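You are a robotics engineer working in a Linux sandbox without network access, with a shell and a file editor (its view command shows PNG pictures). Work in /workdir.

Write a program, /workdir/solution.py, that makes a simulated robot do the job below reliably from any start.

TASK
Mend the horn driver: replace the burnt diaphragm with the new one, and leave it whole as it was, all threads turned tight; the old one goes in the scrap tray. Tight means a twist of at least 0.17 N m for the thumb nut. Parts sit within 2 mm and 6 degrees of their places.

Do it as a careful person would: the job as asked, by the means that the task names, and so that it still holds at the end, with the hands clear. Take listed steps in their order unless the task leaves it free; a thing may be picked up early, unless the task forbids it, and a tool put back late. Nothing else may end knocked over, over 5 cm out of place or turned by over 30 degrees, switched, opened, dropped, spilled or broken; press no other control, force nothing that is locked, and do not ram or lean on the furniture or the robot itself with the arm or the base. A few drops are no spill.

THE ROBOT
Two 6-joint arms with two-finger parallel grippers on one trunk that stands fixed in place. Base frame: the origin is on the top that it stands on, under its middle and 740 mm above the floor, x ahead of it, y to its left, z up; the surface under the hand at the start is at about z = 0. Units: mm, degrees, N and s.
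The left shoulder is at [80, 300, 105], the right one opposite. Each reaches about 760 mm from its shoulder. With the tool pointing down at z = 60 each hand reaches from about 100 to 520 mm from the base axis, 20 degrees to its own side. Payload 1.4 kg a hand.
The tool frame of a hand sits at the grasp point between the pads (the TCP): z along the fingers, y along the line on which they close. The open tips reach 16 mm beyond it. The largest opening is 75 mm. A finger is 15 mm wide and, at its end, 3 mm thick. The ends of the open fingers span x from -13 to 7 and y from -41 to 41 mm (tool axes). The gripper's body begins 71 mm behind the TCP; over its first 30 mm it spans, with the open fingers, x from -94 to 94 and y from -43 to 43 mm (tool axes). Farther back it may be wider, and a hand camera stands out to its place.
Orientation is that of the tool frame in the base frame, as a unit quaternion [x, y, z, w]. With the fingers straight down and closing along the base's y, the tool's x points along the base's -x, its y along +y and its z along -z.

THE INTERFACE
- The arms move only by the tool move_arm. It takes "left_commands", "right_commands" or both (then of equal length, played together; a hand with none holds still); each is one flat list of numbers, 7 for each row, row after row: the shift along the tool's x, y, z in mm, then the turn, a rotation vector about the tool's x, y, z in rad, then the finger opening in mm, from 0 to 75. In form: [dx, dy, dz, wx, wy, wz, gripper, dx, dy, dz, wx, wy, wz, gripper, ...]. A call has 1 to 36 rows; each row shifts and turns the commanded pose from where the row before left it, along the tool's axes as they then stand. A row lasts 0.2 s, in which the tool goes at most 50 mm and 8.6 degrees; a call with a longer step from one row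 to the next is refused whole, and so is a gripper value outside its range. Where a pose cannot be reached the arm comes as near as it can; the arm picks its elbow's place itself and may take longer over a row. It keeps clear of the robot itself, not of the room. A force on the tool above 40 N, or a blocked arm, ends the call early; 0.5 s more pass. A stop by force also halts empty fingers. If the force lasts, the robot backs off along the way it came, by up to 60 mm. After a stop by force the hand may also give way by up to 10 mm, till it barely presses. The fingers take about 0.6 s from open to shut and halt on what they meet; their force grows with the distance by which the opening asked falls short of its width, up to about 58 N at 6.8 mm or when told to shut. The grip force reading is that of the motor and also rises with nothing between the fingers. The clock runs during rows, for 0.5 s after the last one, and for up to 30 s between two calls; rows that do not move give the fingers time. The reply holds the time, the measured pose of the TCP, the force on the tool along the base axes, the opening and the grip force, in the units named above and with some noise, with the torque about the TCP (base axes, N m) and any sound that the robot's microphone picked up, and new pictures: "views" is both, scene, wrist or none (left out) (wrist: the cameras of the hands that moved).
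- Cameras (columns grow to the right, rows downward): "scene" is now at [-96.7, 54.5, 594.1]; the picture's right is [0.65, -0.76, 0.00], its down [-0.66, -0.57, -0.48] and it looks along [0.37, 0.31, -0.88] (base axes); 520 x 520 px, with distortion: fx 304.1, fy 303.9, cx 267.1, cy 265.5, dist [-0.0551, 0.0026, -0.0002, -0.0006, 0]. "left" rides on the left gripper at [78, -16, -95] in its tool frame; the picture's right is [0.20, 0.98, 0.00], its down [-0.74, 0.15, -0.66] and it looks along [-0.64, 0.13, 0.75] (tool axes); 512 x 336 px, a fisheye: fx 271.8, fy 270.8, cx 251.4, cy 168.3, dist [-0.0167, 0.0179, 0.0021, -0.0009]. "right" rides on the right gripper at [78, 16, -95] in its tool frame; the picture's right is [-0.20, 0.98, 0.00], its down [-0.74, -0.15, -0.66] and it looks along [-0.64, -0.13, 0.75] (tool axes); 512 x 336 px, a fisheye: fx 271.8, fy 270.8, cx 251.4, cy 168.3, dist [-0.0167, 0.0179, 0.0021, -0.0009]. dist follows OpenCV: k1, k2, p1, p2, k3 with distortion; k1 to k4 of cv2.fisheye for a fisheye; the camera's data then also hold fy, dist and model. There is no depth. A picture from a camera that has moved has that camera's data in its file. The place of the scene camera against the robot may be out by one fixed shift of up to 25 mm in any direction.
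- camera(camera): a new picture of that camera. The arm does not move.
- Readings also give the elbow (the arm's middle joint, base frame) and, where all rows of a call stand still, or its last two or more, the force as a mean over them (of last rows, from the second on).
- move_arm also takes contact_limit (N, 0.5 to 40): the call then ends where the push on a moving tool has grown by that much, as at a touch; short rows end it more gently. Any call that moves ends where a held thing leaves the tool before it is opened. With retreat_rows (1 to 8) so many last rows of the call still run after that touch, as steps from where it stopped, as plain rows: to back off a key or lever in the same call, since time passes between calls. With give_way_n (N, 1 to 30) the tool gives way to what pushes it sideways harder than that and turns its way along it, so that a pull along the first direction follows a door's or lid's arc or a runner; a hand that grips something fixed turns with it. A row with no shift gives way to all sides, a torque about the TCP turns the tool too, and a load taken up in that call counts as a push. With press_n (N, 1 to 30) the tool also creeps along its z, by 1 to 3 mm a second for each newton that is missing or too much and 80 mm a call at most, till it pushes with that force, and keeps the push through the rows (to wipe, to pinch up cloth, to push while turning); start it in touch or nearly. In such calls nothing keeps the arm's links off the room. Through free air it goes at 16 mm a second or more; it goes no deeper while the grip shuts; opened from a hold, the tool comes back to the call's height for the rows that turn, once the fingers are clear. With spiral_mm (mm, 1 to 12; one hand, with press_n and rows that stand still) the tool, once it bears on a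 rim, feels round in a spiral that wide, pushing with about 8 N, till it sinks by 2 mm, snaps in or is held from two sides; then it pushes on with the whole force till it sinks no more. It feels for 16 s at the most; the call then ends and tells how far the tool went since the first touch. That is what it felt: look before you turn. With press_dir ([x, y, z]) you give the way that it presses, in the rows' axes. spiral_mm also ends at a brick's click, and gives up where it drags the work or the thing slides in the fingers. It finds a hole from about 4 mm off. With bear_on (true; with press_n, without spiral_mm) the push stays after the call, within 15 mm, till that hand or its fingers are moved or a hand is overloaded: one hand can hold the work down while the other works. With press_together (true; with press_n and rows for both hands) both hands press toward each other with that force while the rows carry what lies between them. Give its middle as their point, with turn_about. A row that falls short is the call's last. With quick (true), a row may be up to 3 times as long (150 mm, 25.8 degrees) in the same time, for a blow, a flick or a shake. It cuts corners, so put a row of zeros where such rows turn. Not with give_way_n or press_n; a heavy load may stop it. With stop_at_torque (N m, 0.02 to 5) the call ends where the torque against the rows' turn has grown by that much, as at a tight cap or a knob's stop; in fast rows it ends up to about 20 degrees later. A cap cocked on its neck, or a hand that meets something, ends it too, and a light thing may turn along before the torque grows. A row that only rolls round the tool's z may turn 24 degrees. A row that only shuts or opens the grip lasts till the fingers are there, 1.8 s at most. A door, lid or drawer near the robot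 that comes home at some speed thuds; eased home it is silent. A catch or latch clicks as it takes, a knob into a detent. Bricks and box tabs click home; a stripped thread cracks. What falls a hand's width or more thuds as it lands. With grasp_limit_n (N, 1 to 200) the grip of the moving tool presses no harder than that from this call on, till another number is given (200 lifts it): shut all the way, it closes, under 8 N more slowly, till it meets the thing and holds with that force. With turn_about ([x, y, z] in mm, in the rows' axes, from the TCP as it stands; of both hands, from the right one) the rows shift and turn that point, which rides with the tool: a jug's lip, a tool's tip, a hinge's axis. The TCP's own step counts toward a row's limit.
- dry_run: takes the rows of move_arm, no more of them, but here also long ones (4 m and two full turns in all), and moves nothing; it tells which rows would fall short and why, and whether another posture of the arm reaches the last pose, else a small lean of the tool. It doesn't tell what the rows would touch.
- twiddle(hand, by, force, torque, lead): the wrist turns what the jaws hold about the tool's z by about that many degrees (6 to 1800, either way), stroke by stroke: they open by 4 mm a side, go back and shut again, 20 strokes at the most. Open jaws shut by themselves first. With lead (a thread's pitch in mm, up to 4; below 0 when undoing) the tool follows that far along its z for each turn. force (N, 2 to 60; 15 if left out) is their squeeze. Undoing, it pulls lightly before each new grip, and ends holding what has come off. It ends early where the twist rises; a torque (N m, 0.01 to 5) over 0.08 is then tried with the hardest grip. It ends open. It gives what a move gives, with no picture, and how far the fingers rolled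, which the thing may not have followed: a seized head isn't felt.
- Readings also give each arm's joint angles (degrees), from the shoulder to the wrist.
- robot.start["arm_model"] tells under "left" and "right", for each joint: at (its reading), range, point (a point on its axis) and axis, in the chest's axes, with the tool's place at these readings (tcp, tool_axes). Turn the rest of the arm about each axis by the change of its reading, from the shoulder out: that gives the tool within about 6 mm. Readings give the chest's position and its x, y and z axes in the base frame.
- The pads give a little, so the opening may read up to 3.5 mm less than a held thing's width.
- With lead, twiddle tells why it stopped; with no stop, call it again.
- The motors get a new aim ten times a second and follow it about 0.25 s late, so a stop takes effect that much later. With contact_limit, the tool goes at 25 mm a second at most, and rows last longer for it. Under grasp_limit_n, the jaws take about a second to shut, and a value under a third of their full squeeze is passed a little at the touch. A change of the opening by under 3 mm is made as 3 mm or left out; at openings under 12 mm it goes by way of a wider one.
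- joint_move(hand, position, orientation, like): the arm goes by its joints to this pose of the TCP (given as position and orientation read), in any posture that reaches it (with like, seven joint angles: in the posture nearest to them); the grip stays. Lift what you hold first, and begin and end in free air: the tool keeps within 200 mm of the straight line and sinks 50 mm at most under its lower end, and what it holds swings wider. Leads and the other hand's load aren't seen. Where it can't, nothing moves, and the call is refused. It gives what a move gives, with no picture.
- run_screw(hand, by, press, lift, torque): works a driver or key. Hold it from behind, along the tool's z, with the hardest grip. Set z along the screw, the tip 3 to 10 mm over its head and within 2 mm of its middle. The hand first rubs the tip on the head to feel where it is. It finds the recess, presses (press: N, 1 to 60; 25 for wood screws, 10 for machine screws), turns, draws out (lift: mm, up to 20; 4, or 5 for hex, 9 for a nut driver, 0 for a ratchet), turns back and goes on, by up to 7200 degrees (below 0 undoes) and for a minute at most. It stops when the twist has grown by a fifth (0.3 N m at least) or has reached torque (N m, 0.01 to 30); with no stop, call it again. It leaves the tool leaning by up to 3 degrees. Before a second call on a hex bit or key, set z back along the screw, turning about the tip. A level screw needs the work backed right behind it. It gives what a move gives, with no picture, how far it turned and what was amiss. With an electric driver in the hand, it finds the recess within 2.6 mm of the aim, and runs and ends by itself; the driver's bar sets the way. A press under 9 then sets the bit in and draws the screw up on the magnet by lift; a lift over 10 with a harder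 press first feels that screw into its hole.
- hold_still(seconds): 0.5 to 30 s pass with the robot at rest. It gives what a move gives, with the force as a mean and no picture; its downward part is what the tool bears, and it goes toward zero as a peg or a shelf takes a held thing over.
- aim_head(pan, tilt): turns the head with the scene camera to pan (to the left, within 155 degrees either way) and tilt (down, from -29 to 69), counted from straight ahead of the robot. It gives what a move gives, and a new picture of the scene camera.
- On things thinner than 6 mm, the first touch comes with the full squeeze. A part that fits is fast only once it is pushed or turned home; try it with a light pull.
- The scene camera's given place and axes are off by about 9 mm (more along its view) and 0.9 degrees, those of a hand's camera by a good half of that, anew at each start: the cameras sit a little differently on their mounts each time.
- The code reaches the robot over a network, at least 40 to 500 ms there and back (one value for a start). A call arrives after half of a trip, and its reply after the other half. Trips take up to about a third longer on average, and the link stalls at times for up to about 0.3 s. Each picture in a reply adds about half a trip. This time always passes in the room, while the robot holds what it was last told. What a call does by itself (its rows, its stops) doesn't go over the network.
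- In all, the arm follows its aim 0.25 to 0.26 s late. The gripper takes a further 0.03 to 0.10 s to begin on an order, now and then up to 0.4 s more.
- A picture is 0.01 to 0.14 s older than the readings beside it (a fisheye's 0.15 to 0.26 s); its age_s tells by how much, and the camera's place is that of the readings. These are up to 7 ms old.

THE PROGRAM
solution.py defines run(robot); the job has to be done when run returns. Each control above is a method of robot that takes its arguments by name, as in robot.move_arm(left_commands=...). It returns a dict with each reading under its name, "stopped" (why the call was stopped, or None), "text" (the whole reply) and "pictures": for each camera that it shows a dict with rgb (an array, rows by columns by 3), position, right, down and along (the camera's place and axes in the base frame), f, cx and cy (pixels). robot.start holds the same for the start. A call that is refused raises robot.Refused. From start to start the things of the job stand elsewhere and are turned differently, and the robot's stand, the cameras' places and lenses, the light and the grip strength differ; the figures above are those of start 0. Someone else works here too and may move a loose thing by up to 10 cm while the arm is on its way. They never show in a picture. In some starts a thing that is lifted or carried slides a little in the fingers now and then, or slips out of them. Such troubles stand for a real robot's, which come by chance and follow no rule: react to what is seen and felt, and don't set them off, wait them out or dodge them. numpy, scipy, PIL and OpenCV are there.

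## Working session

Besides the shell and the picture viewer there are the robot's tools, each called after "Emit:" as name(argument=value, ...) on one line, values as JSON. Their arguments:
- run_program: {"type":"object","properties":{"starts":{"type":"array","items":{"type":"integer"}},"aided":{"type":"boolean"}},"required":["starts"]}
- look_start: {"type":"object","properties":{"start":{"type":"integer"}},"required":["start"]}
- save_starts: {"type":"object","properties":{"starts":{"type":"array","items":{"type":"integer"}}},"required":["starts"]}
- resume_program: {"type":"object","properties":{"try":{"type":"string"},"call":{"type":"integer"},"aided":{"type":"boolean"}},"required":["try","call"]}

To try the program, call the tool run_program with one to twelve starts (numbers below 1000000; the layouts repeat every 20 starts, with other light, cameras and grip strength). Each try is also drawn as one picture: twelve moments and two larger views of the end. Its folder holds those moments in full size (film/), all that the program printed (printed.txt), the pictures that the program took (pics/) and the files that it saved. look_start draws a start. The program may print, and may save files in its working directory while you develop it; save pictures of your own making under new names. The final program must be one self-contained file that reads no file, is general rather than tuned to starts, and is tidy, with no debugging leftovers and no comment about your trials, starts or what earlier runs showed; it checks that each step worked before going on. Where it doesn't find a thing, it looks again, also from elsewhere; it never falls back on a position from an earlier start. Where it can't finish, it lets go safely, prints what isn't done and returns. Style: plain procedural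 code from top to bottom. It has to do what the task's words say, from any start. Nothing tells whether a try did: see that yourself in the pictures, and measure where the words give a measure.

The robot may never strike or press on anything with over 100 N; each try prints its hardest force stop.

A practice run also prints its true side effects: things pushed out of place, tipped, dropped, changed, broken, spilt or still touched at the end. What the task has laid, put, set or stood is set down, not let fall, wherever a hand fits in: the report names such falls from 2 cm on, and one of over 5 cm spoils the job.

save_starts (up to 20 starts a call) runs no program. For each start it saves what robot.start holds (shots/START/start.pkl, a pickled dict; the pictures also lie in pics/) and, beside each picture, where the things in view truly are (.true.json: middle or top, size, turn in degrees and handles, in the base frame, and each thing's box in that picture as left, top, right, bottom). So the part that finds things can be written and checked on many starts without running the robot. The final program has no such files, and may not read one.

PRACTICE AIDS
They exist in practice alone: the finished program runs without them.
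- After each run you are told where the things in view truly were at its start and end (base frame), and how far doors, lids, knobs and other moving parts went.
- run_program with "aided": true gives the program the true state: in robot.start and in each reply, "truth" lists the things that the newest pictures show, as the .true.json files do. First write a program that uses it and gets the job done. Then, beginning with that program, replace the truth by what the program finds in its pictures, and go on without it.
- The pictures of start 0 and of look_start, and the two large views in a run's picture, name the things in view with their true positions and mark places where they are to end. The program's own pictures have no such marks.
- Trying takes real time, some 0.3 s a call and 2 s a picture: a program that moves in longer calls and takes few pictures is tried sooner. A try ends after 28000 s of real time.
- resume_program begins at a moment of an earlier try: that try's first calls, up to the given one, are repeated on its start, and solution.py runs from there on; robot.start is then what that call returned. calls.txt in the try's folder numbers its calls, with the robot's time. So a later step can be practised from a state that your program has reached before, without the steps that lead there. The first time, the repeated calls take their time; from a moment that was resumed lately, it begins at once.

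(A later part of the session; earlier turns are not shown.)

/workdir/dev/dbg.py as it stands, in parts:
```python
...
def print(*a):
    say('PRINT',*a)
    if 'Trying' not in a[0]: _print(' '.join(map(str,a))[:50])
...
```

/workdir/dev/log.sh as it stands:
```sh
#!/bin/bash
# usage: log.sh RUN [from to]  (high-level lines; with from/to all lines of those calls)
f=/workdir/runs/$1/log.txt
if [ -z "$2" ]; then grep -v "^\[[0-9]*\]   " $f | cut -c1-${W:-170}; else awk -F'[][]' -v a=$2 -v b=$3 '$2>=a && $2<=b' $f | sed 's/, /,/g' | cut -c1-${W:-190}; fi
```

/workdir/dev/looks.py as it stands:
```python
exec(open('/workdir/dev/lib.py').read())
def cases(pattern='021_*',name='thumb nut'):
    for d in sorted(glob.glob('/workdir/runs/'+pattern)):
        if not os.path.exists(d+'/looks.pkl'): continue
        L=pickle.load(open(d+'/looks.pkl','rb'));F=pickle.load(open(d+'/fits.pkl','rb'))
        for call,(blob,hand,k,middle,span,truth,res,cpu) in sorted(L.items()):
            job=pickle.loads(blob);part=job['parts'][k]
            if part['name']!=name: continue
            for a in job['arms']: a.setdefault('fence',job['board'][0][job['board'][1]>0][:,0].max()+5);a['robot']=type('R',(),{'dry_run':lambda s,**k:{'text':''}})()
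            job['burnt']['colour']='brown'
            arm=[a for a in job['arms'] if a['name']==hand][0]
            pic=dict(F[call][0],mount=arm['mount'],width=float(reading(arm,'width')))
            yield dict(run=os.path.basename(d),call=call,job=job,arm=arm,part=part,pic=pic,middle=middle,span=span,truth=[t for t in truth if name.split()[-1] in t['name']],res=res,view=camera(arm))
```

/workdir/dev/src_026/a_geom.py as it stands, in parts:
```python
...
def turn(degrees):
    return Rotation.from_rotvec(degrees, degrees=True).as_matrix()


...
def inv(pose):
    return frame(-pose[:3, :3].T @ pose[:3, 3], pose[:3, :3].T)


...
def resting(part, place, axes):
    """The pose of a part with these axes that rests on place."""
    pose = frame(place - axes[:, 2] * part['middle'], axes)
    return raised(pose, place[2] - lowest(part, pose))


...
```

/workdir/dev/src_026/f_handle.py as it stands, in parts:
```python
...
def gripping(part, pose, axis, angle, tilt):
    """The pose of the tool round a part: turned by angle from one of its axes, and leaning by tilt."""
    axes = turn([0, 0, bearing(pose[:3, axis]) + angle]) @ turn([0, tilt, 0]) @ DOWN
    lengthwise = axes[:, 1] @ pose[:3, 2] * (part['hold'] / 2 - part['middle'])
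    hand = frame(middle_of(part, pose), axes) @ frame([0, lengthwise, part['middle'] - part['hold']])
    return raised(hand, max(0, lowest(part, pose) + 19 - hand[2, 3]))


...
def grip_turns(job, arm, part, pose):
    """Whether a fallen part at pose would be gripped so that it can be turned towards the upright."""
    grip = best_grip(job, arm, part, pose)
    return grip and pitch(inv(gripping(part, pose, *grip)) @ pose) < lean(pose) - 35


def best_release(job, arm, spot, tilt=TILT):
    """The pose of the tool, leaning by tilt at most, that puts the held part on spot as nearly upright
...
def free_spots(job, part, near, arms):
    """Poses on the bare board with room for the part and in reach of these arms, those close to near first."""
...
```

Emit:
run_program(starts=[1031,1035,1046,1050,1051,1052,1053,1054,1055,1056,1057,1058], aided=true)

```text
start 1031: the program ran to its end; ended at 706 s after 383 calls; force stops 0; side effects: none; picture: runs/026_start1031/film.png
truly, at the start (base frame, mm): new diaphragm middle [307.0, -202.0, 27.0], turned 131.0 degrees; driver back cap middle [271.0, 105.0, 80.0], turned -90.0 degrees; thumb nut middle [229.0, 105.0, 86.0], turned -90.0 degrees; thumb nut middle [313.0, 57.0, 86.0], turned -90.0 degrees; thumb nut middle [313.0, 153.0, 86.0], turned -90.0 degrees; scrap tray inside top [255.0, 260.0, 20.0], turned -90.0 degrees; yellow patch plug middle [413.0, -394.0, 7.0], turned 0.0 degrees; green patch plug middle [413.0, 414.0, 7.0], turned 180.0 degrees; yellow patch plug middle [327.0, -394.0, 7.0], turned 0.0 degrees; scrap tray middle [255.0, 260.0, 29.0], turned -90.0 degrees; driver leaflet middle [571.0, 344.0, 133.0], turned -88.0 degrees; green patch plug middle [327.0, 414.0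, 7.0], turned -180.0 degrees; blue patch plug middle [288.0, -394.0, 7.0], turned 0.0 degrees; red patch plug middle [288.0, 414.0, 7.0], turned 180.0 degrees; horn driver magnet middle [285.0, 105.0, 49.0], turned -90.0 degrees; yellow patch lead middle [370.0, -500.0, 3.0]
truly, at the end (base frame, mm): new diaphragm middle [242.0, 11.0, 27.0], turned 103.0 degrees; driver back cap middle [381.0, 165.0, 28.0], turned 0.0 degrees; thumb nut middle [304.0, -3.0, 29.0], turned -68.0 degrees; thumb nut middle [354.0, 18.0, 29.0], turned -49.0 degrees; thumb nut middle [393.0, 71.0, 29.0], turned -103.0 degrees; burnt diaphragm middle [247.0, 184.0, 37.0], turned -130.0 degrees; scrap tray inside top [249.0, 271.0, 20.0], turned -93.0 degrees; yellow patch plug middle [413.0, -394.0, 7.0], turned 0.0 degrees; yellow patch plug middle [327.0, -394.0, 7.0], turned 0.0 degrees; driver leaflet middle [571.0, 344.0, 133.0], turned -88.0 degrees; scrap tray middle [249.0, 271.0, 29.0], turned -93.0 degrees; green patch plug middle [413.0, 414.0, 7.0], turned 180.0 degrees; blue patch plug middle [288.0, -394.0, 7.0], turned 0.0 degrees; green patch plug middle [327.0, 414.0, 7.0], turned -180.0 degrees; red patch plug middle [288.0, 414.0, 7.0], turned 180.0 degrees; horn driver magnet middle [285.0, 105.0, 49.0], turned -90.0 degrees
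Not done: lay the burnt diaphragm in the scrap tra

start 1035: the program ran to its end; ended at 2568 s after 801 calls; force stops 0; side effects: none; picture: runs/026_start1035/film.png
truly, at the start (base frame, mm): new diaphragm middle [291.0, -157.0, 27.0], turned -99.0 degrees; driver back cap middle [271.0, 105.0, 80.0], turned -90.0 degrees; thumb nut middle [229.0, 105.0, 86.0], turned -90.0 degrees; thumb nut middle [313.0, 57.0, 86.0], turned -90.0 degrees; thumb nut middle [313.0, 153.0, 86.0], turned -90.0 degrees; scrap tray inside top [255.0, 260.0, 20.0], turned -90.0 degrees; yellow patch plug middle [413.0, -394.0, 7.0], turned 0.0 degrees; green patch plug middle [413.0, 414.0, 7.0], turned 180.0 degrees; yellow patch plug middle [327.0, -394.0, 7.0], turned 0.0 degrees; scrap tray middle [255.0, 260.0, 29.0], turned -90.0 degrees; driver leaflet middle [581.0, 283.0, 133.0], turned -94.0 degrees; green patch plug middle [327.0, 414.0, 7.0], turned -180.0 degrees; blue patch plug middle [288.0, -394.0, 7.0], turned 0.0 degrees; red patch plug middle [288.0, 414.0, 7.0], turned 180.0 degrees; horn driver magnet middle [285.0, 105.0, 49.0], turned -90.0 degrees; yellow patch lead middle [370.0, -500.0, 3.0]
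truly, at the end (base frame, mm): new diaphragm middle [239.0, -7.0, 27.0], turned -143.0 degrees; driver back cap middle [378.0, 239.0, 28.0], turned -23.0 degrees; thumb nut middle [232.0, -67.0, 29.0], turned 147.0 degrees; thumb nut middle [308.0, -4.0, 29.0], turned -63.0 degrees; thumb nut middle [390.0, 70.0, 29.0], turned -9.0 degrees; burnt diaphragm middle [285.0, 105.0, 73.0], turned -90.0 degrees; scrap tray inside top [255.0, 260.0, 20.0], turned -90.0 degrees; yellow patch plug middle [413.0, -394.0, 7.0], turned 0.0 degrees; driver leaflet middle [581.0, 283.0, 133.0], turned -94.0 degrees; yellow patch plug middle [327.0, -394.0, 7.0], turned 0.0 degrees; scrap tray middle [255.0, 260.0, 29.0], turned -90.0 degrees; blue patch plug middle [288.0, -394.0, 7.0], turned 0.0 degrees; horn driver magnet middle [285.0, 105.0, 49.0], turned -90.0 degrees; yellow patch lead middle [370.0, -500.0, 3.0]; blue patch plug middle [202.0, -394.0, 7.0], turned 0.0 degrees; blue patch lead middle [245.0, -500.0, 3.0]
Not done: take off the back cap; lay the burnt dia

start 1046: the program ran to its end; ended at 1485 s after 875 calls; force stops 0; side effects: none; picture: runs/026_start1046/film.png
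truly, at the start (base frame, mm): new diaphragm middle [285.0, -211.0, 27.0], turned 16.0 degrees; driver back cap middle [271.0, 105.0, 80.0], turned -90.0 degrees; thumb nut middle [229.0, 105.0, 86.0], turned -90.0 degrees; thumb nut middle [313.0, 57.0, 86.0], turned -90.0 degrees; thumb nut middle [313.0, 153.0, 86.0], turned -90.0 degrees; scrap tray inside top [255.0, 260.0, 20.0], turned -90.0 degrees; yellow patch plug middle [413.0, -394.0, 7.0], turned 0.0 degrees; green patch plug middle [413.0, 414.0, 7.0], turned 180.0 degrees; yellow patch plug middle [327.0, -394.0, 7.0], turned 0.0 degrees; scrap tray middle [255.0, 260.0, 29.0], turned -90.0 degrees; driver leaflet middle [580.0, 329.0, 133.0], turned -87.0 degrees; green patch plug middle [327.0, 414.0, 7.0], turned -180.0 degrees; blue patch plug middle [288.0, -394.0, 7.0], turned 0.0 degrees; red patch plug middle [288.0, 414.0, 7.0], turned 180.0 degrees; horn driver magnet middle [285.0, 105.0, 49.0], turned -90.0 degrees; yellow patch lead middle [370.0, -500.0, 3.0]
truly, at the end (base frame, mm): driver back cap middle [272.0, 105.0, 79.0], turned -90.0 degrees; thumb nut middle [229.0, 105.0, 86.0], turned -62.0 degrees; thumb nut middle [313.0, 57.0, 86.0], turned 49.0 degrees; thumb nut middle [313.0, 154.0, 86.0], turned 20.0 degrees; burnt diaphragm middle [258.0, 278.0, 31.0], turned -29.0 degrees; scrap tray inside top [254.0, 276.0, 20.0], turned -86.0 degrees; yellow patch plug middle [413.0, -394.0, 7.0], turned 0.0 degrees; yellow patch plug middle [327.0, -394.0, 7.0], turned 0.0 degrees; scrap tray middle [254.0, 276.0, 29.0], turned -86.0 degrees; green patch plug middle [413.0, 414.0, 7.0], turned 180.0 degrees; driver leaflet middle [580.0, 329.0, 133.0], turned -87.0 degrees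; green patch plug middle [327.0, 414.0, 7.0], turned -180.0 degrees; blue patch plug middle [288.0, -394.0, 7.0], turned 0.0 degrees; red patch plug middle [288.0, 414.0, 7.0], turned 180.0 degrees; horn driver magnet middle [285.0, 105.0, 49.0], turned -90.0 degrees; yellow patch lead middle [370.0, -500.0, 3.0]
The horn driver is mended.

start 1050: the program ran to its end; ended at 574 s after 406 calls; force stops 0; side effects: none; picture: runs/026_start1050/film.png
truly, at the start (base frame, mm): new diaphragm middle [291.0, 97.0, 27.0], turned -130.0 degrees; driver back cap middle [271.0, 305.0, 80.0], turned -90.0 degrees; thumb nut middle [229.0, 305.0, 86.0], turned -90.0 degrees; thumb nut middle [313.0, 257.0, 86.0], turned -90.0 degrees; thumb nut middle [313.0, 353.0, 86.0], turned -90.0 degrees; scrap tray inside top [255.0, 460.0, 20.0], turned -90.0 degrees; yellow patch lead middle [370.0, -300.0, 3.0]; horn driver magnet middle [285.0, 305.0, 49.0], turned -90.0 degrees; yellow patch plug middle [413.0, -194.0, 7.0], turned 0.0 degrees; yellow patch plug middle [327.0, -194.0, 7.0], turned 0.0 degrees; driver board middle [315.0, 210.0, 12.0], turned -90.0 degrees; blue patch plug middle [288.0, -194.0, 7.0], turned 0.0 degrees; blue patch lead middle [245.0, -300.0, 3.0]; scrap tray middle [255.0, 460.0, 29.0], turned -90.0 degrees; blue patch plug middle [202.0, -194.0, 7.0], turned 0.0 degrees; driver leaflet middle [564.0, 575.0, 133.0], turned -89.0 degrees
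truly, at the end (base frame, mm): new diaphragm middle [291.0, 97.0, 27.0], turned -130.0 degrees; driver back cap middle [270.0, 305.0, 80.0], turned -90.0 degrees; thumb nut middle [228.0, 214.0, 29.0], turned 99.0 degrees; thumb nut middle [489.0, 347.0, 12.0], turned -100.0 degrees; thumb nut middle [393.0, 328.0, 29.0], turned 173.0 degrees; scrap tray inside top [254.0, 461.0, 20.0], turned -90.0 degrees; yellow patch lead middle [370.0, -300.0, 3.0]; horn driver magnet middle [285.0, 305.0, 49.0], turned -90.0 degrees; yellow patch plug middle [413.0, -194.0, 7.0], turned 0.0 degrees; yellow patch plug middle [327.0, -194.0, 7.0], turned 0.0 degrees; driver board middle [315.0, 210.0, 12.0], turned -90.0 degrees; blue patch plug middle [288.0, -194.0, 7.0], turned 0.0 degrees; blue patch lead middle [245.0, -300.0, 3.0]; scrap tray middle [254.0, 461.0, 29.0], turned -90.0 degrees; blue patch plug middle [202.0, -194.0, 7.0], turned 0.0 degrees; driver leaflet middle [564.0, 575.0, 133.0], turned -89.0 degrees
Not done: take off thumb nut 3; take off the back

start 1051: the program ran to its end; ended at 2979 s after 1919 calls; force stops 0; side effects: none; picture: runs/026_start1051/film.png
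truly, at the start (base frame, mm): new diaphragm middle [307.0, -202.0, 27.0], turned 131.0 degrees; driver back cap middle [271.0, 105.0, 80.0], turned -90.0 degrees; thumb nut middle [229.0, 105.0, 86.0], turned -90.0 degrees; thumb nut middle [313.0, 57.0, 86.0], turned -90.0 degrees; thumb nut middle [313.0, 153.0, 86.0], turned -90.0 degrees; scrap tray inside top [255.0, 260.0, 20.0], turned -90.0 degrees; yellow patch plug middle [413.0, -394.0, 7.0], turned 0.0 degrees; green patch plug middle [413.0, 414.0, 7.0], turned 180.0 degrees; yellow patch plug middle [327.0, -394.0, 7.0], turned 0.0 degrees; scrap tray middle [255.0, 260.0, 29.0], turned -90.0 degrees; driver leaflet middle [571.0, 344.0, 133.0], turned -88.0 degrees; green patch plug middle [327.0, 414.0, 7.0], turned -180.0 degrees; blue patch plug middle [288.0, -394.0, 7.0], turned 0.0 degrees; red patch plug middle [288.0, 414.0, 7.0], turned 180.0 degrees; horn driver magnet middle [285.0, 105.0, 49.0], turned -90.0 degrees; yellow patch lead middle [370.0, -500.0, 3.0]
truly, at the end (base frame, mm): driver back cap middle [271.0, 106.0, 79.0], turned -91.0 degrees; thumb nut middle [229.0, 105.0, 86.0], turned -9.0 degrees; thumb nut middle [313.0, 57.0, 86.0], turned 28.0 degrees; thumb nut middle [313.0, 154.0, 86.0], turned 70.0 degrees; burnt diaphragm middle [256.0, 259.0, 31.0], turned -45.0 degrees; scrap tray inside top [255.0, 260.0, 20.0], turned -90.0 degrees; yellow patch plug middle [413.0, -394.0, 7.0], turned 0.0 degrees; yellow patch plug middle [327.0, -394.0, 7.0], turned 0.0 degrees; scrap tray middle [255.0, 260.0, 29.0], turned -90.0 degrees; driver leaflet middle [573.0, 344.0, 133.0], turned -88.0 degrees; green patch plug middle [413.0, 414.0, 7.0], turned 180.0 degrees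; blue patch plug middle [288.0, -394.0, 7.0], turned 0.0 degrees; green patch plug middle [327.0, 414.0, 7.0], turned -180.0 degrees; red patch plug middle [288.0, 414.0, 7.0], turned 180.0 degrees; horn driver magnet middle [285.0, 105.0, 49.0], turned -90.0 degrees; yellow patch lead middle [370.0, -500.0, 3.0]
The horn driver is mended.

start 1052: the program ran to its end; ended at 1190 s after 668 calls; force stops 0; side effects: none; picture: runs/026_start1052/film.png
truly, at the start (base frame, mm): new diaphragm middle [229.0, 191.0, 27.0], turned -86.0 degrees; driver back cap middle [271.0, 305.0, 80.0], turned -90.0 degrees; thumb nut middle [229.0, 305.0, 86.0], turned -90.0 degrees; thumb nut middle [313.0, 257.0, 86.0], turned -90.0 degrees; thumb nut middle [313.0, 353.0, 86.0], turned -90.0 degrees; scrap tray inside top [255.0, 460.0, 20.0], turned -90.0 degrees; yellow patch lead middle [370.0, -300.0, 3.0]; horn driver magnet middle [285.0, 305.0, 49.0], turned -90.0 degrees; yellow patch plug middle [413.0, -194.0, 7.0], turned 0.0 degrees; driver board middle [315.0, 210.0, 12.0], turned -90.0 degrees; yellow patch plug middle [327.0, -194.0, 7.0], turned 0.0 degrees; blue patch plug middle [288.0, -194.0, 7.0], turned 0.0 degrees; blue patch lead middle [245.0, -300.0, 3.0]; scrap tray middle [255.0, 460.0, 29.0], turned -90.0 degrees; blue patch plug middle [202.0, -194.0, 7.0], turned 0.0 degrees; driver leaflet middle [579.0, 526.0, 133.0], turned -88.0 degrees
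truly, at the end (base frame, mm): driver back cap middle [270.0, 305.0, 79.0], turned -90.0 degrees; thumb nut middle [229.0, 305.0, 86.0], turned -102.0 degrees; thumb nut middle [313.0, 256.0, 86.0], turned 42.0 degrees; thumb nut middle [313.0, 353.0, 86.0], turned 21.0 degrees; burnt diaphragm middle [257.0, 459.0, 31.0], turned -94.0 degrees; scrap tray inside top [255.0, 460.0, 20.0], turned -90.0 degrees; yellow patch lead middle [370.0, -300.0, 3.0]; horn driver magnet middle [285.0, 305.0, 49.0], turned -90.0 degrees; yellow patch plug middle [413.0, -194.0, 7.0], turned 0.0 degrees; driver board middle [315.0, 210.0, 12.0], turned -90.0 degrees; yellow patch plug middle [327.0, -194.0, 7.0], turned 0.0 degrees; blue patch plug middle [288.0, -194.0, 7.0], turned 0.0 degrees; blue patch lead middle [245.0, -300.0, 3.0]; blue patch plug middle [202.0, -194.0, 7.0], turned 0.0 degrees; scrap tray middle [255.0, 460.0, 29.0], turned -90.0 degrees; driver leaflet middle [579.0, 526.0, 133.0], turned -88.0 degrees
The horn driver is mended.

start 1053: the program ran to its end; ended at 1238 s after 817 calls; force stops 0; side effects: none; picture: runs/026_start1053/film.png
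truly, at the start (base frame, mm): new diaphragm middle [289.0, -183.0, 28.0], turned 157.0 degrees; driver back cap middle [271.0, 105.0, 80.0], turned -90.0 degrees; thumb nut middle [229.0, 105.0, 86.0], turned -90.0 degrees; thumb nut middle [313.0, 57.0, 86.0], turned -90.0 degrees; thumb nut middle [313.0, 153.0, 86.0], turned -90.0 degrees; scrap tray inside top [255.0, 260.0, 20.0], turned -90.0 degrees; yellow patch plug middle [413.0, -394.0, 7.0], turned 0.0 degrees; green patch plug middle [413.0, 414.0, 7.0], turned 180.0 degrees; yellow patch plug middle [327.0, -394.0, 7.0], turned 0.0 degrees; scrap tray middle [255.0, 260.0, 29.0], turned -90.0 degrees; green patch plug middle [327.0, 414.0, 7.0], turned -180.0 degrees; driver leaflet middle [584.0, 266.0, 133.0], turned -95.0 degrees; blue patch plug middle [288.0, -394.0, 7.0], turned 0.0 degrees; red patch plug middle [288.0, 414.0, 7.0], turned 180.0 degrees; horn driver magnet middle [285.0, 105.0, 49.0], turned -90.0 degrees; yellow patch lead middle [370.0, -500.0, 3.0]
truly, at the end (base frame, mm): driver back cap middle [271.0, 106.0, 79.0], turned -90.0 degrees; thumb nut middle [229.0, 105.0, 86.0], turned 126.0 degrees; thumb nut middle [313.0, 57.0, 86.0], turned 139.0 degrees; thumb nut middle [313.0, 154.0, 86.0], turned 38.0 degrees; burnt diaphragm middle [258.0, 261.0, 31.0], turned -38.0 degrees; scrap tray inside top [255.0, 260.0, 20.0], turned -90.0 degrees; yellow patch plug middle [413.0, -394.0, 7.0], turned 0.0 degrees; driver leaflet middle [584.0, 266.0, 133.0], turned -95.0 degrees; yellow patch plug middle [327.0, -394.0, 7.0], turned 0.0 degrees; green patch plug middle [413.0, 414.0, 7.0], turned 180.0 degrees; scrap tray middle [255.0, 260.0, 29.0], turned -90.0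 degrees; green patch plug middle [327.0, 414.0, 7.0], turned -180.0 degrees; blue patch plug middle [288.0, -394.0, 7.0], turned 0.0 degrees; red patch plug middle [288.0, 414.0, 7.0], turned 180.0 degrees; horn driver magnet middle [285.0, 105.0, 49.0], turned -90.0 degrees; yellow patch lead middle [370.0, -500.0, 3.0]
The horn driver is mended.

start 1054: the program ran to its end; ended at 1605 s after 921 calls; force stops 0; side effects: none; picture: runs/026_start1054/film.png
truly, at the start (base frame, mm): new diaphragm middle [296.0, -203.0, 27.0], turned 119.0 degrees; driver back cap middle [271.0, 105.0, 80.0], turned -90.0 degrees; thumb nut middle [229.0, 105.0, 86.0], turned -90.0 degrees; thumb nut middle [313.0, 57.0, 86.0], turned -90.0 degrees; thumb nut middle [313.0, 153.0, 86.0], turned -90.0 degrees; scrap tray inside top [255.0, 260.0, 20.0], turned -90.0 degrees; yellow patch plug middle [413.0, -394.0, 7.0], turned 0.0 degrees; green patch plug middle [413.0, 414.0, 7.0], turned 180.0 degrees; scrap tray middle [255.0, 260.0, 29.0], turned -90.0 degrees; yellow patch plug middle [327.0, -394.0, 7.0], turned 0.0 degrees; green patch plug middle [327.0, 414.0, 7.0], turned -180.0 degrees; blue patch plug middle [288.0, -394.0, 7.0], turned 0.0 degrees; driver leaflet middle [597.0, 291.0, 133.0], turned -91.0 degrees; red patch plug middle [288.0, 414.0, 7.0], turned 180.0 degrees; horn driver magnet middle [285.0, 105.0, 49.0], turned -90.0 degrees; yellow patch lead middle [370.0, -500.0, 3.0]
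truly, at the end (base frame, mm): driver back cap middle [272.0, 106.0, 79.0], turned -90.0 degrees; thumb nut middle [229.0, 106.0, 86.0], turned 35.0 degrees; thumb nut middle [313.0, 57.0, 86.0], turned -19.0 degrees; thumb nut middle [313.0, 154.0, 86.0], turned -9.0 degrees; burnt diaphragm middle [260.0, 263.0, 31.0], turned -44.0 degrees; scrap tray inside top [255.0, 260.0, 20.0], turned -90.0 degrees; green patch plug middle [413.0, 414.0, 7.0], turned 180.0 degrees; green patch plug middle [327.0, 414.0, 7.0], turned -180.0 degrees; yellow patch plug middle [413.0, -394.0, 7.0], turned 0.0 degrees; scrap tray middle [255.0, 260.0, 29.0], turned -90.0 degrees; driver leaflet middle [597.0, 291.0, 133.0], turned -91.0 degrees; yellow patch plug middle [327.0, -394.0, 7.0], turned 0.0 degrees; red patch plug middle [288.0, 414.0, 7.0], turned 180.0 degrees; blue patch plug middle [288.0, -394.0, 7.0], turned 0.0 degrees; green patch lead middle [370.0, 520.0, 3.0]; horn driver magnet middle [285.0, 106.0, 49.0], turned -90.0 degrees
The horn driver is mended.

start 1055: the program ran to its end; ended at 4158 s after 2705 calls; force stops 0; side effects: none; picture: runs/026_start1055/film.png
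truly, at the start (base frame, mm): new diaphragm middle [291.0, -157.0, 27.0], turned -99.0 degrees; driver back cap middle [271.0, 105.0, 80.0], turned -90.0 degrees; thumb nut middle [229.0, 105.0, 86.0], turned -90.0 degrees; thumb nut middle [313.0, 57.0, 86.0], turned -90.0 degrees; thumb nut middle [313.0, 153.0, 86.0], turned -90.0 degrees; scrap tray inside top [255.0, 260.0, 20.0], turned -90.0 degrees; yellow patch plug middle [413.0, -394.0, 7.0], turned 0.0 degrees; green patch plug middle [413.0, 414.0, 7.0], turned 180.0 degrees; yellow patch plug middle [327.0, -394.0, 7.0], turned 0.0 degrees; scrap tray middle [255.0, 260.0, 29.0], turned -90.0 degrees; driver leaflet middle [581.0, 283.0, 133.0], turned -94.0 degrees; green patch plug middle [327.0, 414.0, 7.0], turned -180.0 degrees; blue patch plug middle [288.0, -394.0, 7.0], turned 0.0 degrees; red patch plug middle [288.0, 414.0, 7.0], turned 180.0 degrees; horn driver magnet middle [285.0, 105.0, 49.0], turned -90.0 degrees; yellow patch lead middle [370.0, -500.0, 3.0]
truly, at the end (base frame, mm): new diaphragm middle [211.0, -47.0, 27.0], turned -159.0 degrees; driver back cap middle [271.0, 105.0, 80.0], turned -90.0 degrees; thumb nut middle [417.0, 90.0, 29.0], turned -3.0 degrees; thumb nut middle [288.0, -46.0, 28.0], turned -58.0 degrees; thumb nut middle [382.0, 50.0, 29.0], turned -114.0 degrees; scrap tray inside top [255.0, 260.0, 20.0], turned -90.0 degrees; yellow patch plug middle [413.0, -394.0, 7.0], turned 0.0 degrees; yellow patch plug middle [327.0, -394.0, 7.0], turned 0.0 degrees; scrap tray middle [255.0, 260.0, 29.0], turned -90.0 degrees; driver leaflet middle [581.0, 283.0, 133.0], turned -94.0 degrees; blue patch plug middle [288.0, -394.0, 7.0], turned 0.0 degrees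; horn driver magnet middle [285.0, 105.0, 49.0], turned -90.0 degrees; yellow patch lead middle [370.0, -500.0, 3.0]; blue patch plug middle [202.0, -394.0, 7.0], turned 0.0 degrees; blue patch lead middle [245.0, -500.0, 3.0]; driver board middle [315.0, 10.0, 12.0], turned -90.0 degrees
Not done: take off thumb nut 3; take off the back

start 1056: the program ran to its end; ended at 1008 s after 678 calls; force stops 0; side effects: none; picture: runs/026_start1056/film.png
truly, at the start (base frame, mm): new diaphragm middle [192.0, 117.0, 27.0], turned 95.0 degrees; driver back cap middle [271.0, 305.0, 80.0], turned -90.0 degrees; thumb nut middle [229.0, 305.0, 86.0], turned -90.0 degrees; thumb nut middle [313.0, 257.0, 86.0], turned -90.0 degrees; thumb nut middle [313.0, 353.0, 86.0], turned -90.0 degrees; scrap tray inside top [255.0, 460.0, 20.0], turned -90.0 degrees; yellow patch lead middle [370.0, -300.0, 3.0]; horn driver magnet middle [285.0, 305.0, 49.0], turned -90.0 degrees; yellow patch plug middle [413.0, -194.0, 7.0], turned 0.0 degrees; driver board middle [315.0, 210.0, 12.0], turned -90.0 degrees; yellow patch plug middle [327.0, -194.0, 7.0], turned 0.0 degrees; blue patch plug middle [288.0, -194.0, 7.0], turned 0.0 degrees; blue patch lead middle [245.0, -300.0, 3.0]; scrap tray middle [255.0, 460.0, 29.0], turned -90.0 degrees; blue patch plug middle [202.0, -194.0, 7.0], turned 0.0 degrees; driver leaflet middle [594.0, 475.0, 133.0], turned -88.0 degrees
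truly, at the end (base frame, mm): driver back cap middle [271.0, 304.0, 79.0], turned -90.0 degrees; thumb nut middle [229.0, 305.0, 86.0], turned 99.0 degrees; thumb nut middle [313.0, 256.0, 86.0], turned 26.0 degrees; thumb nut middle [313.0, 353.0, 86.0], turned -145.0 degrees; burnt diaphragm middle [258.0, 461.0, 31.0], turned -90.0 degrees; scrap tray inside top [255.0, 460.0, 20.0], turned -90.0 degrees; yellow patch lead middle [370.0, -300.0, 3.0]; horn driver magnet middle [285.0, 304.0, 49.0], turned -90.0 degrees; yellow patch plug middle [413.0, -194.0, 7.0], turned 0.0 degrees; yellow patch plug middle [327.0, -194.0, 7.0], turned 0.0 degrees; driver board middle [315.0, 210.0, 12.0], turned -90.0 degrees; blue patch plug middle [288.0, -194.0, 7.0], turned 0.0 degrees; blue patch lead middle [245.0, -300.0, 3.0]; blue patch plug middle [202.0, -194.0, 7.0], turned 0.0 degrees; scrap tray middle [255.0, 460.0, 29.0], turned -90.0 degrees; driver leaflet middle [594.0, 475.0, 133.0], turned -88.0 degrees
The horn driver is mended.

start 1057: the program ran to its end; ended at 646 s after 371 calls; force stops 0; side effects: none; picture: runs/026_start1057/film.png
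truly, at the start (base frame, mm): new diaphragm middle [318.0, 89.0, 27.0], turned -85.0 degrees; driver back cap middle [271.0, 305.0, 80.0], turned -90.0 degrees; thumb nut middle [229.0, 305.0, 86.0], turned -90.0 degrees; thumb nut middle [313.0, 257.0, 86.0], turned -90.0 degrees; thumb nut middle [313.0, 353.0, 86.0], turned -90.0 degrees; scrap tray inside top [255.0, 460.0, 20.0], turned -90.0 degrees; yellow patch lead middle [370.0, -300.0, 3.0]; horn driver magnet middle [285.0, 305.0, 49.0], turned -90.0 degrees; yellow patch plug middle [413.0, -194.0, 7.0], turned 0.0 degrees; yellow patch plug middle [327.0, -194.0, 7.0], turned 0.0 degrees; driver board middle [315.0, 210.0, 12.0], turned -90.0 degrees; blue patch plug middle [288.0, -194.0, 7.0], turned 0.0 degrees; blue patch lead middle [245.0, -300.0, 3.0]; scrap tray middle [255.0, 460.0, 29.0], turned -90.0 degrees; blue patch plug middle [202.0, -194.0, 7.0], turned 0.0 degrees; driver leaflet middle [583.0, 493.0, 133.0], turned -90.0 degrees
truly, at the end (base frame, mm): new diaphragm middle [318.0, 89.0, 27.0], turned -86.0 degrees; driver back cap middle [271.0, 305.0, 80.0], turned -90.0 degrees; thumb nut middle [401.0, 228.0, 29.0], turned 31.0 degrees; thumb nut middle [313.0, 257.0, 86.0], turned -90.0 degrees; thumb nut middle [378.0, 344.0, 28.0], turned -179.0 degrees; yellow patch lead middle [370.0, -300.0, 3.0]; horn driver magnet middle [285.0, 305.0, 49.0], turned -90.0 degrees; yellow patch plug middle [413.0, -194.0, 7.0], turned 0.0 degrees; yellow patch plug middle [327.0, -194.0, 7.0], turned 0.0 degrees; driver board middle [315.0, 210.0, 12.0], turned -90.0 degrees; blue patch plug middle [288.0, -194.0, 7.0], turned 0.0 degrees; blue patch lead middle [245.0, -300.0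, 3.0]; blue patch plug middle [202.0, -194.0, 7.0], turned 0.0 degrees; scrap tray middle [256.0, 471.0, 29.0], turned -100.0 degrees; driver leaflet middle [583.0, 493.0, 133.0], turned -90.0 degrees; green patch plug middle [327.0, 614.0, 7.0], turned -180.0 degrees
Not done: take off thumb nut 2; take off thumb nut

start 1058: the program ran to its end; ended at 1156 s after 732 calls; force stops 0; side effects: none; picture: runs/026_start1058/film.png
truly, at the start (base frame, mm): new diaphragm middle [234.0, 84.0, 27.0], turned -177.0 degrees; driver back cap middle [271.0, 305.0, 80.0], turned -90.0 degrees; thumb nut middle [229.0, 305.0, 86.0], turned -90.0 degrees; thumb nut middle [313.0, 257.0, 86.0], turned -90.0 degrees; thumb nut middle [313.0, 353.0, 86.0], turned -90.0 degrees; scrap tray inside top [255.0, 460.0, 20.0], turned -90.0 degrees; yellow patch lead middle [370.0, -300.0, 3.0]; horn driver magnet middle [285.0, 305.0, 49.0], turned -90.0 degrees; yellow patch plug middle [413.0, -194.0, 7.0], turned 0.0 degrees; driver board middle [315.0, 210.0, 12.0], turned -90.0 degrees; yellow patch plug middle [327.0, -194.0, 7.0], turned 0.0 degrees; blue patch plug middle [288.0, -194.0, 7.0], turned 0.0 degrees; blue patch lead middle [245.0, -300.0, 3.0]; scrap tray middle [255.0, 460.0, 29.0], turned -90.0 degrees; blue patch plug middle [202.0, -194.0, 7.0], turned 0.0 degrees; driver leaflet middle [586.0, 550.0, 133.0], turned -93.0 degrees
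truly, at the end (base frame, mm): driver back cap middle [270.0, 305.0, 79.0], turned -90.0 degrees; thumb nut middle [229.0, 305.0, 86.0], turned -99.0 degrees; thumb nut middle [312.0, 256.0, 86.0], turned 33.0 degrees; thumb nut middle [313.0, 353.0, 86.0], turned 14.0 degrees; burnt diaphragm middle [256.0, 462.0, 31.0], turned -53.0 degrees; scrap tray inside top [255.0, 460.0, 20.0], turned -90.0 degrees; yellow patch lead middle [370.0, -300.0, 3.0]; horn driver magnet middle [285.0, 305.0, 49.0], turned -90.0 degrees; yellow patch plug middle [413.0, -194.0, 7.0], turned 0.0 degrees; yellow patch plug middle [327.0, -194.0, 7.0], turned 0.0 degrees; driver board middle [315.0, 210.0, 12.0], turned -90.0 degrees; blue patch plug middle [288.0, -194.0, 7.0], turned 0.0 degrees; blue patch lead middle [245.0, -300.0, 3.0]; scrap tray middle [255.0, 460.0, 29.0], turned -90.0 degrees; blue patch plug middle [202.0, -194.0, 7.0], turned 0.0 degrees; driver leaflet middle [586.0, 550.0, 133.0], turned -93.0 degrees
The horn driver is mended.
```

```bash
cd /workdir; for s in 1031 1035 1057; do echo "=== $s"; python3 dev/rec.py 026_start$s | sed 's/stopped in row [0-9]* (hand): //g; s/the force on the tool changed by as much as was asked; the com/TOUCH/g' | cut -c1-2300; done
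```

```text
=== 1031
230 T['driver b 293,116,95 t14 y-78'] | 230 ** the back cap slipped out of the fingers | 233 in back cap>[303,126,80]/13 | 233 grasp back cap [303,126,80]/13 grip [0,-17,13] | 252 hold p4 | 271 put T['driver b 382,165,28 t0 y0'] | 274 <attempt take_off back cap>True | 287 T['burnt di 247,184,37 t57 y-130'] | 287 ** the burnt slipped out of the fingers | 290 in burnt>[251,183,31]/53 | 292 in burnt>[252,188,28]/152 | 293 <tray_in [171,212,232]/139 [257,187,18]>[254,265,0]/0 | 295 in burnt>[251,186,24]/168 | 295 grasp burnt [251,186,24]/168 grip [0,475,-20] | 298 ** the burnt is not where it was | 301 in burnt>[251,182,31]/55 | 302 <tray_in [176,211,236]/139 [246,190,38]>[252,265,0]/0 | 304 in burnt>[251,182,31]/55 | 304 grasp burnt [251,182,31]/55 grip [2,180,-20] | 311 ** the burnt is not where it was | 314 in burnt>[251,186,24]/168 | 315 <tray_in [176,210,235]/139 [253,185,13]>[253,269,0]/0 | 317 in burnt>[252,182,27]/54 | 317 grasp burnt [252,182,27]/54 grip [2,180,-20] | 328 ** the burnt is not where it was | 332 in burnt>[252,187,28]/152 | 333 <tray_in [175,211,234]/138 [257,187,18]>[248,274,0]/0 | 335 in burnt>[251,186,25]/169 | 335 grasp burnt [251,186,25]/169 grip [0,473,-20] | 338 ** the burnt is not where it was | 341 in burnt>[255,189,24]/150 | 342 <tray_in [174,213,236]/139 [252,184,14]>[249,274,0]/0 | 344 in burnt>[251,186,22]/169 | 344 grasp burnt [251,186,22]/169 grip [0,479,-20] | 347 ** the burnt is not where it was | 350 in burnt>[251,186,23]/168 | 351 <tray_in [175,211,236]/139 [253,185,12]>[247,275,0]/0 | 353 in burnt>[255,190,23]/144 | 353 grasp burnt [255,190,23]/144 grip None | 353 ** the hand cannot reach the burnt | 355 in burnt>[255,190,23]/144 | 356 <tray_in [179,213,234]/138 [251,184,14]>[248,274,0]/0 | 358 in burnt>[253,182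,22]/147 | 358 grasp burnt [253,182,22]/147 grip [2,195,-20] | 361 ** the burnt is not where it was | 364 in burnt>[244,194,43]/140 | 365 <tray_in [177,209,235]/138 [248,188,35]>[248,275,0]/0 | 367 in burnt>[252,186,22]/168 | 367 grasp burnt [252,186,22]/168 grip [0,472,-20] | 370 ** the burnt is not where it was | 373 in burnt>[251,182,31]/55 | 374 <tray_in [175,212,235]/139 [246,190,37]>[246,274,0]/0 | 376 in burnt>[247,186,28]/154 | 376 grasp burnt [247,186,28]/154 grip None | 376 ** the hand cannot reach the bu
=== 1035
90 T['nut 237,77,80 t90 y11'] | 90 ** the nut slipped out of the fingers | 93 in nut>[236,89,80]/90 | 93 grasp nut [236,89,80]/90 grip [2,0,0] | 105 hold p89 | 122 put T['nut 309,-6,28 t90 y-61'] | 128 in nut>[318,5,29]/91 | 128 grasp nut [318,5,29]/91 grip [2,180,-42] | 136 hold p49 | 157 put T['nut 230,-67,29 t0 y147'] | 162 in nut>[231,-67,17]/1 | 162 grasp nut [231,-67,17]/1 grip [0,300,0] | 178 hold p0 | 195 put T['nut 232,-67,29 t0 y147'] | 197 <attempt take_off nut>True | 335 T['driver b 378,239,28 t180 y-23'] | 335 ** the back cap slipped out of the fingers | 338 in back cap>None..................... | 388 ** the back cap was not found | 391 in back cap>None..................... | 440 ** the back cap was not found | 443 in back cap>None.................... | 491 ** the back cap was not found | 494 in back cap>None..................... | 542 ** the back cap was not found | 545 in back cap>None..................... | 593 ** the back cap was not found | 596 in back cap>None..................... | 646 ** the back cap was not found | 649 in back cap>None..................... | 697 ** the back cap was not found | 700 in back cap>None..................... | 748 ** the back cap was not found | 751 in back cap>None..................... | 800 ** the back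 cap was not found | 800 <attempt take_off back cap>False | 801 PRINT Not done: take off the back cap; lay the burnt in the scrap tray; fit the new; fit t | 801 real time 3733
=== 1057
46 T['nut 228,384,28 t90 y34'] | 46 ** the nut slipped out of the fingers | 50 in nut>[222,400,26]/89 | 52 in nut>[221,398,29]/90 | 52 grasp nut [221,398,29]/90 grip [2,0,-20] | 69 hold p110 | 86 put T['nut 402,251,28 t90 y0'] | 91 in nut>[400,264,29]/89 | 91 grasp nut [400,264,29]/89 grip [2,0,42] | 108 hold p47 | 135 put T['nut 401,225,29 t0 y31'] | 139 in nut>[398,224,17]/0 | 139 grasp nut [398,224,17]/0 grip [0,345,0] | 152 hold p1 | 167 put T['nut 401,228,29 t0 y31'] | 170 <attempt take_off nut>True | 209 T['nut 312,464,28 t90 y170'] | 209 ** the nut slipped out of the fingers | 212 in nut>[312,453,29]/90 | 214 in nut>[312,456,29]/90 | 214 grasp nut [312,456,29]/90 grip [2,0,0] | 227 ** the nut sits askew in the fingers | 231 in nut>[316,455,29]/90 | 231 grasp nut [316,455,29]/90 grip [2,270,0] | 244 hold p90 | 264 put T['nut 377,344,28 t90 y-179'] | 269 in nut>[378,332,28]/87 | 269 grasp nut [378,332,28]/87 grip [2,0,42] | 277 ** the hand does not get down to the nut | 281 in nut>[378,331,29]/88 | 281 grasp nut [378,331,29]/88 grip [2,0,42] | 290 ** the hand does not get down to the nut | 295 in nut>[378,332,28]/86 | 295 grasp nut [378,332,28]/86 grip [2,0,42] | 304 ** the hand does not get down to the nut | 308 in nut>[378,332,29]/87 | 308 grasp nut [378,332,29]/87 grip [2,0,42] | 317 ** the hand does not get down to the nut | 322 in nut>[377,332,28]/87 | 322 grasp nut [377,332,28]/87 grip [2,0,42] | 330 ** the hand does not get down to the nut | 334 in nut>[378,331,28]/87 | 334 grasp nut [378,331,28]/87 grip [2,0,42] | 342 ** the hand does not get down to the nut | 346 in nut>[377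,332,29]/87 | 346 grasp nut [377,332,29]/87 grip [2,0,42] | 356 ** the hand does not get down to the nut | 360 in nut>[378,332,28]/87 | 360 grasp nut [378,332,28]/87 grip [2,0,42] | 367 !! TOUCH | 367 ** the hand does not get down to the nut | 368 <attempt take_off nut>False | 369 PRINT Not done: take off nut 2; take off nut 3; take off the back cap; lay the burnt in th | 369 real time 979
```

```bash
cd /workdir && for s in 1050 1055 1051; do echo "=== $s"; python3 dev/rec.py 026_start$s | sed 's/stopped in row [0-9]* (hand): //g; s/the force on the tool changed by as much as was asked; the com/TOUCH/g' | cut -c1-2600; done; tail -qn1 runs/026_*/log.txt
```

```text
=== 1050
98 T['scrap tr 254,461,29 t0 y-90','nut 375,394,29 t180 y2'] | 98 ** the nut slipped out of the fingers | 102 in nut>[368,389,41]/178 | 105 in nut>[366,391,44]/179 | 105 grasp nut [366,391,44]/179 grip [0,-93,42] | 129 hold p139 | 154 put T['nut 391,350,28 t90 y-163'] | 160 in nut>[374,359,29]/88 | 160 grasp nut [374,359,29]/88 grip [2,0,42] | 182 ** the hand does not get down to the nut | 188 in nut>[374,359,29]/89 | 188 grasp nut [374,359,29]/89 grip [2,0,42] | 212 ** the hand does not get down to the nut | 218 in nut>[375,360,29]/90 | 218 grasp nut [375,360,29]/90 grip [2,0,42] | 242 hold p48 | 267 put T['nut 390,330,29 t0 y174'] | 274 in nut>[382,328,17]/0 | 274 grasp nut [382,328,17]/0 grip [0,330,0] | 283 hold p1 | 300 put T['nut 393,328,29 t0 y173'] | 304 <attempt take_off nut>True | 342 T['driver b 270,305,80 t0 y-90','nut 479,291,12 t84 y75'] | 342 ** the nut slipped out of the fingers | 345 in nut>None. | 349 in nut>[490,341,19]/89 | 353 in nut>[495,342,12]/90 | 353 grasp nut [495,342,12]/90 grip None | 353 ** the hand cannot reach the nut | 357 in nut>[495,341,11]/90 | 357 grasp nut [495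,341,11]/90 grip None | 357 ** the hand cannot reach the nut | 361 in nut>[495,342,11]/89 | 361 grasp nut [495,342,11]/89 grip None | 361 ** the hand cannot reach the nut | 365 in nut>[496,342,10]/90 | 365 grasp nut [496,342,10]/90 grip None | 365 ** the hand cannot reach the nut | 369 in nut>[496,342,10]/90 | 369 grasp nut [496,342,10]/90 grip None | 369 ** the hand cannot reach the nut | 373 in nut>[496,341,11]/90 | 373 grasp nut [496,341,11]/90 grip None | 373 ** the hand cannot reach the nut | 383 in nut>[496,342,10]/90 | 383 grasp nut [496,342,10]/90 grip None | 383 ** the hand cannot reach the nut | 393 in nut>[496,342,10]/90 | 393 grasp nut [496,342,10]/90 grip None | 393 ** the hand cannot reach the nut | 400 in nut>[496,342,11]/90 | 400 grasp nut [496,342,11]/90 grip None | 400 ** the hand cannot reach the nut | 400 <attempt take_off nut>False | 403 PRINT Not done: take off nut 3; take off the back cap; lay the burnt in the scrap tray; fi | 403 real time 924
=== 1055
92 T['new diap 214,-55,27 t0 y-157','nut 256,-2,29 t180 y11'] | 92 ** the nut slipped out of the fingers | 95 in nut>None.................... | 144 ** the nut was not found | 147 in nut>None.................... | 196 ** the nut was not found | 199 in nut>None...... | 218 in nut>[256,4,20]/0 | 220 in nut>None............... | 253 ** the nut was not found | 256 in nut>None...... | 275 in nut>[256,4,20]/1 | 277 in nut>None. | 281 in nut>[259,3,15]/0 | 281 grasp nut [259,3,15]/0 grip [0,210,0] | 291 hold p3 | 307 put T['nut 299,-5,29 t180 y134'] | 312 in nut>[297,-3,46]/177 | 312 grasp nut [297,-3,46]/177 grip [0,-136,-42] | 326 hold p139 | 360 put T['new diap 211,-50,27 t0 y-160','nut 279,-60,28 t90 y-59'] | 365 in nut>[267,-63,27]/90 | 365 grasp nut [267,-63,27]/90 grip [2,270,0] | 380 hold p90 | 400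 put T['nut 386,63,28 t90 y-30'] | 404 in nut>[377,53,29]/88 | 404 grasp nut [377,53,29]/88 grip [2,180,-42] | 421 hold p46 | 444 put T['nut 416,91,29 t0 y-2'] | 450 in nut>[415,95,16]/1 | 450 grasp nut [415,95,16]/1 grip [0,330,0] | 466 hold p1 | 487 put T['nut 417,90,29 t0 y-3'] | 489 <attempt take_off nut>True | 587 T['nut 337,-10,29 t180 y103'] | 587 ** the nut slipped out of the fingers | 590 in nut>[334,-6,47]/177 | 590 grasp nut [334,-6,47]/177 grip [0,226,-42] | 604 hold p137 | 628 put T['new diap 211,-47,27 t0 y-159','nut 287,-43,28 t90 y-53'] | 634 in nut>[278,-49,30]/88 | 634 grasp nut [278,-49,30]/88 grip [2,270,0] | 650 hold p88 | 666 put T['nut 288,-44,28 t90 y-58'] | 670 in nut>[276,-50,31]/90 | 670 grasp nut [276,-50,31]/90 grip [2,270,0] | 681 hold p90 | 696 put T['nut 287,-46,28 t90 y-51'] | 700 in nut>[275,-53,30]/89 | 700 grasp nut [275,-53,30]/89 grip [2,270,0] | 711 hold p89 | 732 put T['nut 287,-48,28 t90 y-55'] | 737 in nut>[276,-55,29]/88 | 737 grasp nut [276,-55,29]/88 grip [2,270,0] | 753 hold p88 | 769 put T['nut 287,-43,28 t90 y-64'] | 773 in nut>[274,-48,30]/90 | 773 grasp nut [274,-48,30]/90 grip [2,270,0] | 785 hold p90 | 800 put T['nut 285,-45,28 t90 y-62'] | 804 in nut>[273,-50,30]/89 | 804 grasp nut [273,-50,30]/89 grip [2,270,0] | 819 hold p89 | 821 ** the nut could not be stood up | 834 put T['nut 287,-44,28 t90 y-56'] | 838 in nut>[277,-51,29]/87 | 838 grasp nut [277,-51,29]/87 grip [2,270,0] | 852 hold p87 | 871 put T['nut 286,-45,28 t90 y-64'] | 875 in nut>[276,-52,26]/87 | 875 grasp nut [276,-52,26]/87 grip [2,270,0] | 890 hold p87 | 907 put T['nut 286,-45,28 t90 y-64'] | 911 in nut>[274,-50,31]/91 | 911 grasp nut [274,-50,31]/91 grip [2,270,0] | 921 hold p90 | 939 put T['nut 287,-46,28 t90 y-63'] | 944 in nut>[274,-51,3
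=== 1051
94 T['nut 245,89,81 t0 y20'] | 94 ** the nut slipped out of the fingers | 97 in nut>[245,96,68]/0 | 97 grasp nut [245,96,68]/0 grip [0,0,0] | 105 hold p0 | 125 put T['nut 302,-3,29 t0 y-24'] | 129 <attempt take_off nut>True | 177 T['nut 339,206,29 t180 y-70'] | 177 ** the nut slipped out of the fingers | 180 in nut>[337,213,45]/179 | 180 grasp nut [337,213,45]/179 grip [0,158,20] | 200 hold p159 | 233 put T['nut 375,226,122 t159 y-88'] | 246 put T['nut 395,211,119 t151 y-118'] | 255 ** the arm touched something | 279 put T['nut 398,54,71 t150 y-164'] | 296 put T['nut 411,70,59 t147 y-162'] | 313 put T['nut 271,-42,29 t180 y172'] | 321 in nut>[270,-32,46]/177 | 321 grasp nut [270,-32,46]/177 grip [0,158,-42] | 336 hold p140 | 358 put T['nut 229,-54,28 t90 y-61'] | 365 in nut>[222,-55,30]/90 | 365 grasp nut [222,-55,30]/90 grip [2,270,0] | 375 hold p90 | 395 put T['nut 230,-54,28 t90 y-63'] | 405 in nut>[219,-54,31]/88 | 405 grasp nut [219,-54,31]/88 grip [2,270,0] | 421 hold p88 | 443 put T['nut 227,-49,28 t90 y-68'] | 452 in nut>[217,-50,29]/88 | 452 grasp nut [217,-50,29]/88 grip [2,270,0] | 463 hold p88 | 483 put T['nut 228,-52,28 t90 y-60'] | 492 in nut>[219,-54,30]/89 | 492 grasp nut [219,-54,30]/89 grip [2,270,0] | 501 hold p89 | 520 put T['nut 229,-52,28 t90 y-67'] | 529 in nut>[218,-51,29]/87 | 529 grasp nut [218,-51,29]/87 grip [2,270,0] | 548 hold p87 | 566 put T['nut 228,-52,28 t90 y-57'] | 574 in nut>[219,-53,30]/89 | 574 grasp nut [219,-53,30]/89 grip [2,270,0] | 590 hold p89 | 594 ** the nut could not be stood up | 610 put T['nut 228,-52,28 t90 y-66'] | 620 in nut>[217,-52,30]/88 | 620 grasp nut [217,-52,30]/88 grip [2,270,0] | 633 hold p88 | 658 put T['nut 228,-51,28 t90 y-65'] | 668 in nut>[218,-51,30]/89 | 668 grasp nut [218,-51,30]/89 grip [2,270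,0] | 679 hold p89 | 699 put T['nut 229,-52,28 t90 y-59'] | 707 in nut>[218,-53,30]/90 | 707 grasp nut [218,-53,30]/90 grip [2,270,0] | 721 hold p90 | 744 put T['nut 229,-53,28 t90 y-63'] | 755 in nut>[219,-54,30]/89 | 755 grasp nut [219,-54,30]/89 grip [2,270,0] | 774 hold p89 | 795 put T['nut 227,-51,28 t90 y-63'] | 803 in nut>[217,-52,30]/88 | 803 grasp nut [217,-52,30]/88 grip [2,270,0] | 814 hold p88 | 836 put T['nut 229,-54,28 t90 y-64'] | 846 in nut>[219,-54,30]/89 | 846 grasp nut [219,-54,30]/89 grip [2,270,0] | 856 hold p89 | 876 put T['nut 229,-51,28 t90 y-60'] | 884 in nut>[219,-52,30]/88 | 884 grasp nut [219,-52,30]/88 grip [2,270,0] | 898 hold p88 | 902 ** the nut could not be stood up | 917 put T['nut 228,-50,28 t90 y-62'] | 924 in nut>[218,-51,30]/89 | 924 grasp nut [218,-51,30]/89
[377] real time 1140.03
[801] real time 3733.73
[871] real time 2402.34
[403] real time 924.56
[1917] real time 4608.38
[664] real time 2043.37
[815] real time 2116.3
[919] real time 2554.63
[2705] real time 6622.82
[676] real time 1870.52
[369] real time 979.72
[721] real time 2020.14
```

```bash
cd /workdir && W=130 dev/log.sh 026_start1055 650 668 | grep -v "fit n\|  \. \|truth" | awk '{k=$2; if(k=="<best_release"){printf "%s>%s ",$4,$6}else print}' | cut -c1-1800; cat > /tmp/k3.py <<'E'
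exec(open('/workdir/dev/looks.py').read())
c=[c for c in cases('026_start1055') if c['call']==634][0]
job,arm,part=c['job'],c['arm'],c['part'];part['pose']=c['res'];print('fence',arm['fence'],[np.round(p['pose'][:2,3]) for p in job['parts'] if not p['fitted']])
g=gripping(part,part['pose'],2,270,0);arm['held']=part;arm['hold']=inv(g)@part['pose']
for spot in free_spots(job,part,g[:3,3],[arm])[:30]:
    ways=[]
    for w in range(0,360,30):
        pose=resting(part,spot[:3,3],turn([0,0,w])@turn([0,90,0]))
        ways.append('x' if grip_turns(job,arm,part,pose) else '.')
    print(np.round(spot[:2,3]),''.join(ways),best_release(job,arm,spot) is not None,end=' | ')
E
python3 /tmp/k3.py
```

```text
[650] <take_hold thumb nut [276.1,-50.6,29.6]/88 -> None [0.72,-13.0,6.67] pitch 88.6 tcp [286.72,-43.1,36.27]
[651] hold [1.7,-13.1,6.1]/90
[290.8,-41.1,16.0]/0>None [296.8,-5.1,16.0]/0>None [311.8,-26.1,16.0]/0>None [320.8,0.9,16.0]/0>None [245.8,-71.1,16.0]/0>None [269.8,-56.1,16.0]/0>None [341.8,12.9,16.0]/0>None [221.8,-62.1,16.0]/0>None [218.8,36.9,16.0]/0>None [380.8,105.9,16.0]/0>None [422.8,174.9,16.0]/0>None [428.8,129.9,16.0]/0>None [290.8,-41.1,16.0]/0>[287.0,-45.3,34.0]/180 [655] hold [2.1,-13.3,5.6]/89
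[664] <lower [287.2,-45.3,33.7]/179 2 -> 2.54
[666] <let_go -> None [2.08,-13.32,5.57] tcp [288.23,-46.92,32.57]
[666] <put_down left [287.0,-45.3,34.0]/180 -> True
fence 457.7511786427538 [array([415.,  92.]), array([379.,  54.]), array([279., -50.]), array([236., -11.])]
[291. -41.] ......xx.... False | [297.  -5.] ......xx.... False | [312. -26.] ......xx.... False | [321.   1.] .......x.... False | [246. -71.] .x..xxxx.... False | [342.  13.] ............ False | [270. -56.] .x...xxx.... False | [222. -62.] ....xxxx.... False | [219.  37.] ......xx.... False | [381. 106.] ............ False | [423. 175.] ...xx....... False | [429. 130.] ...xx....... False | 
```

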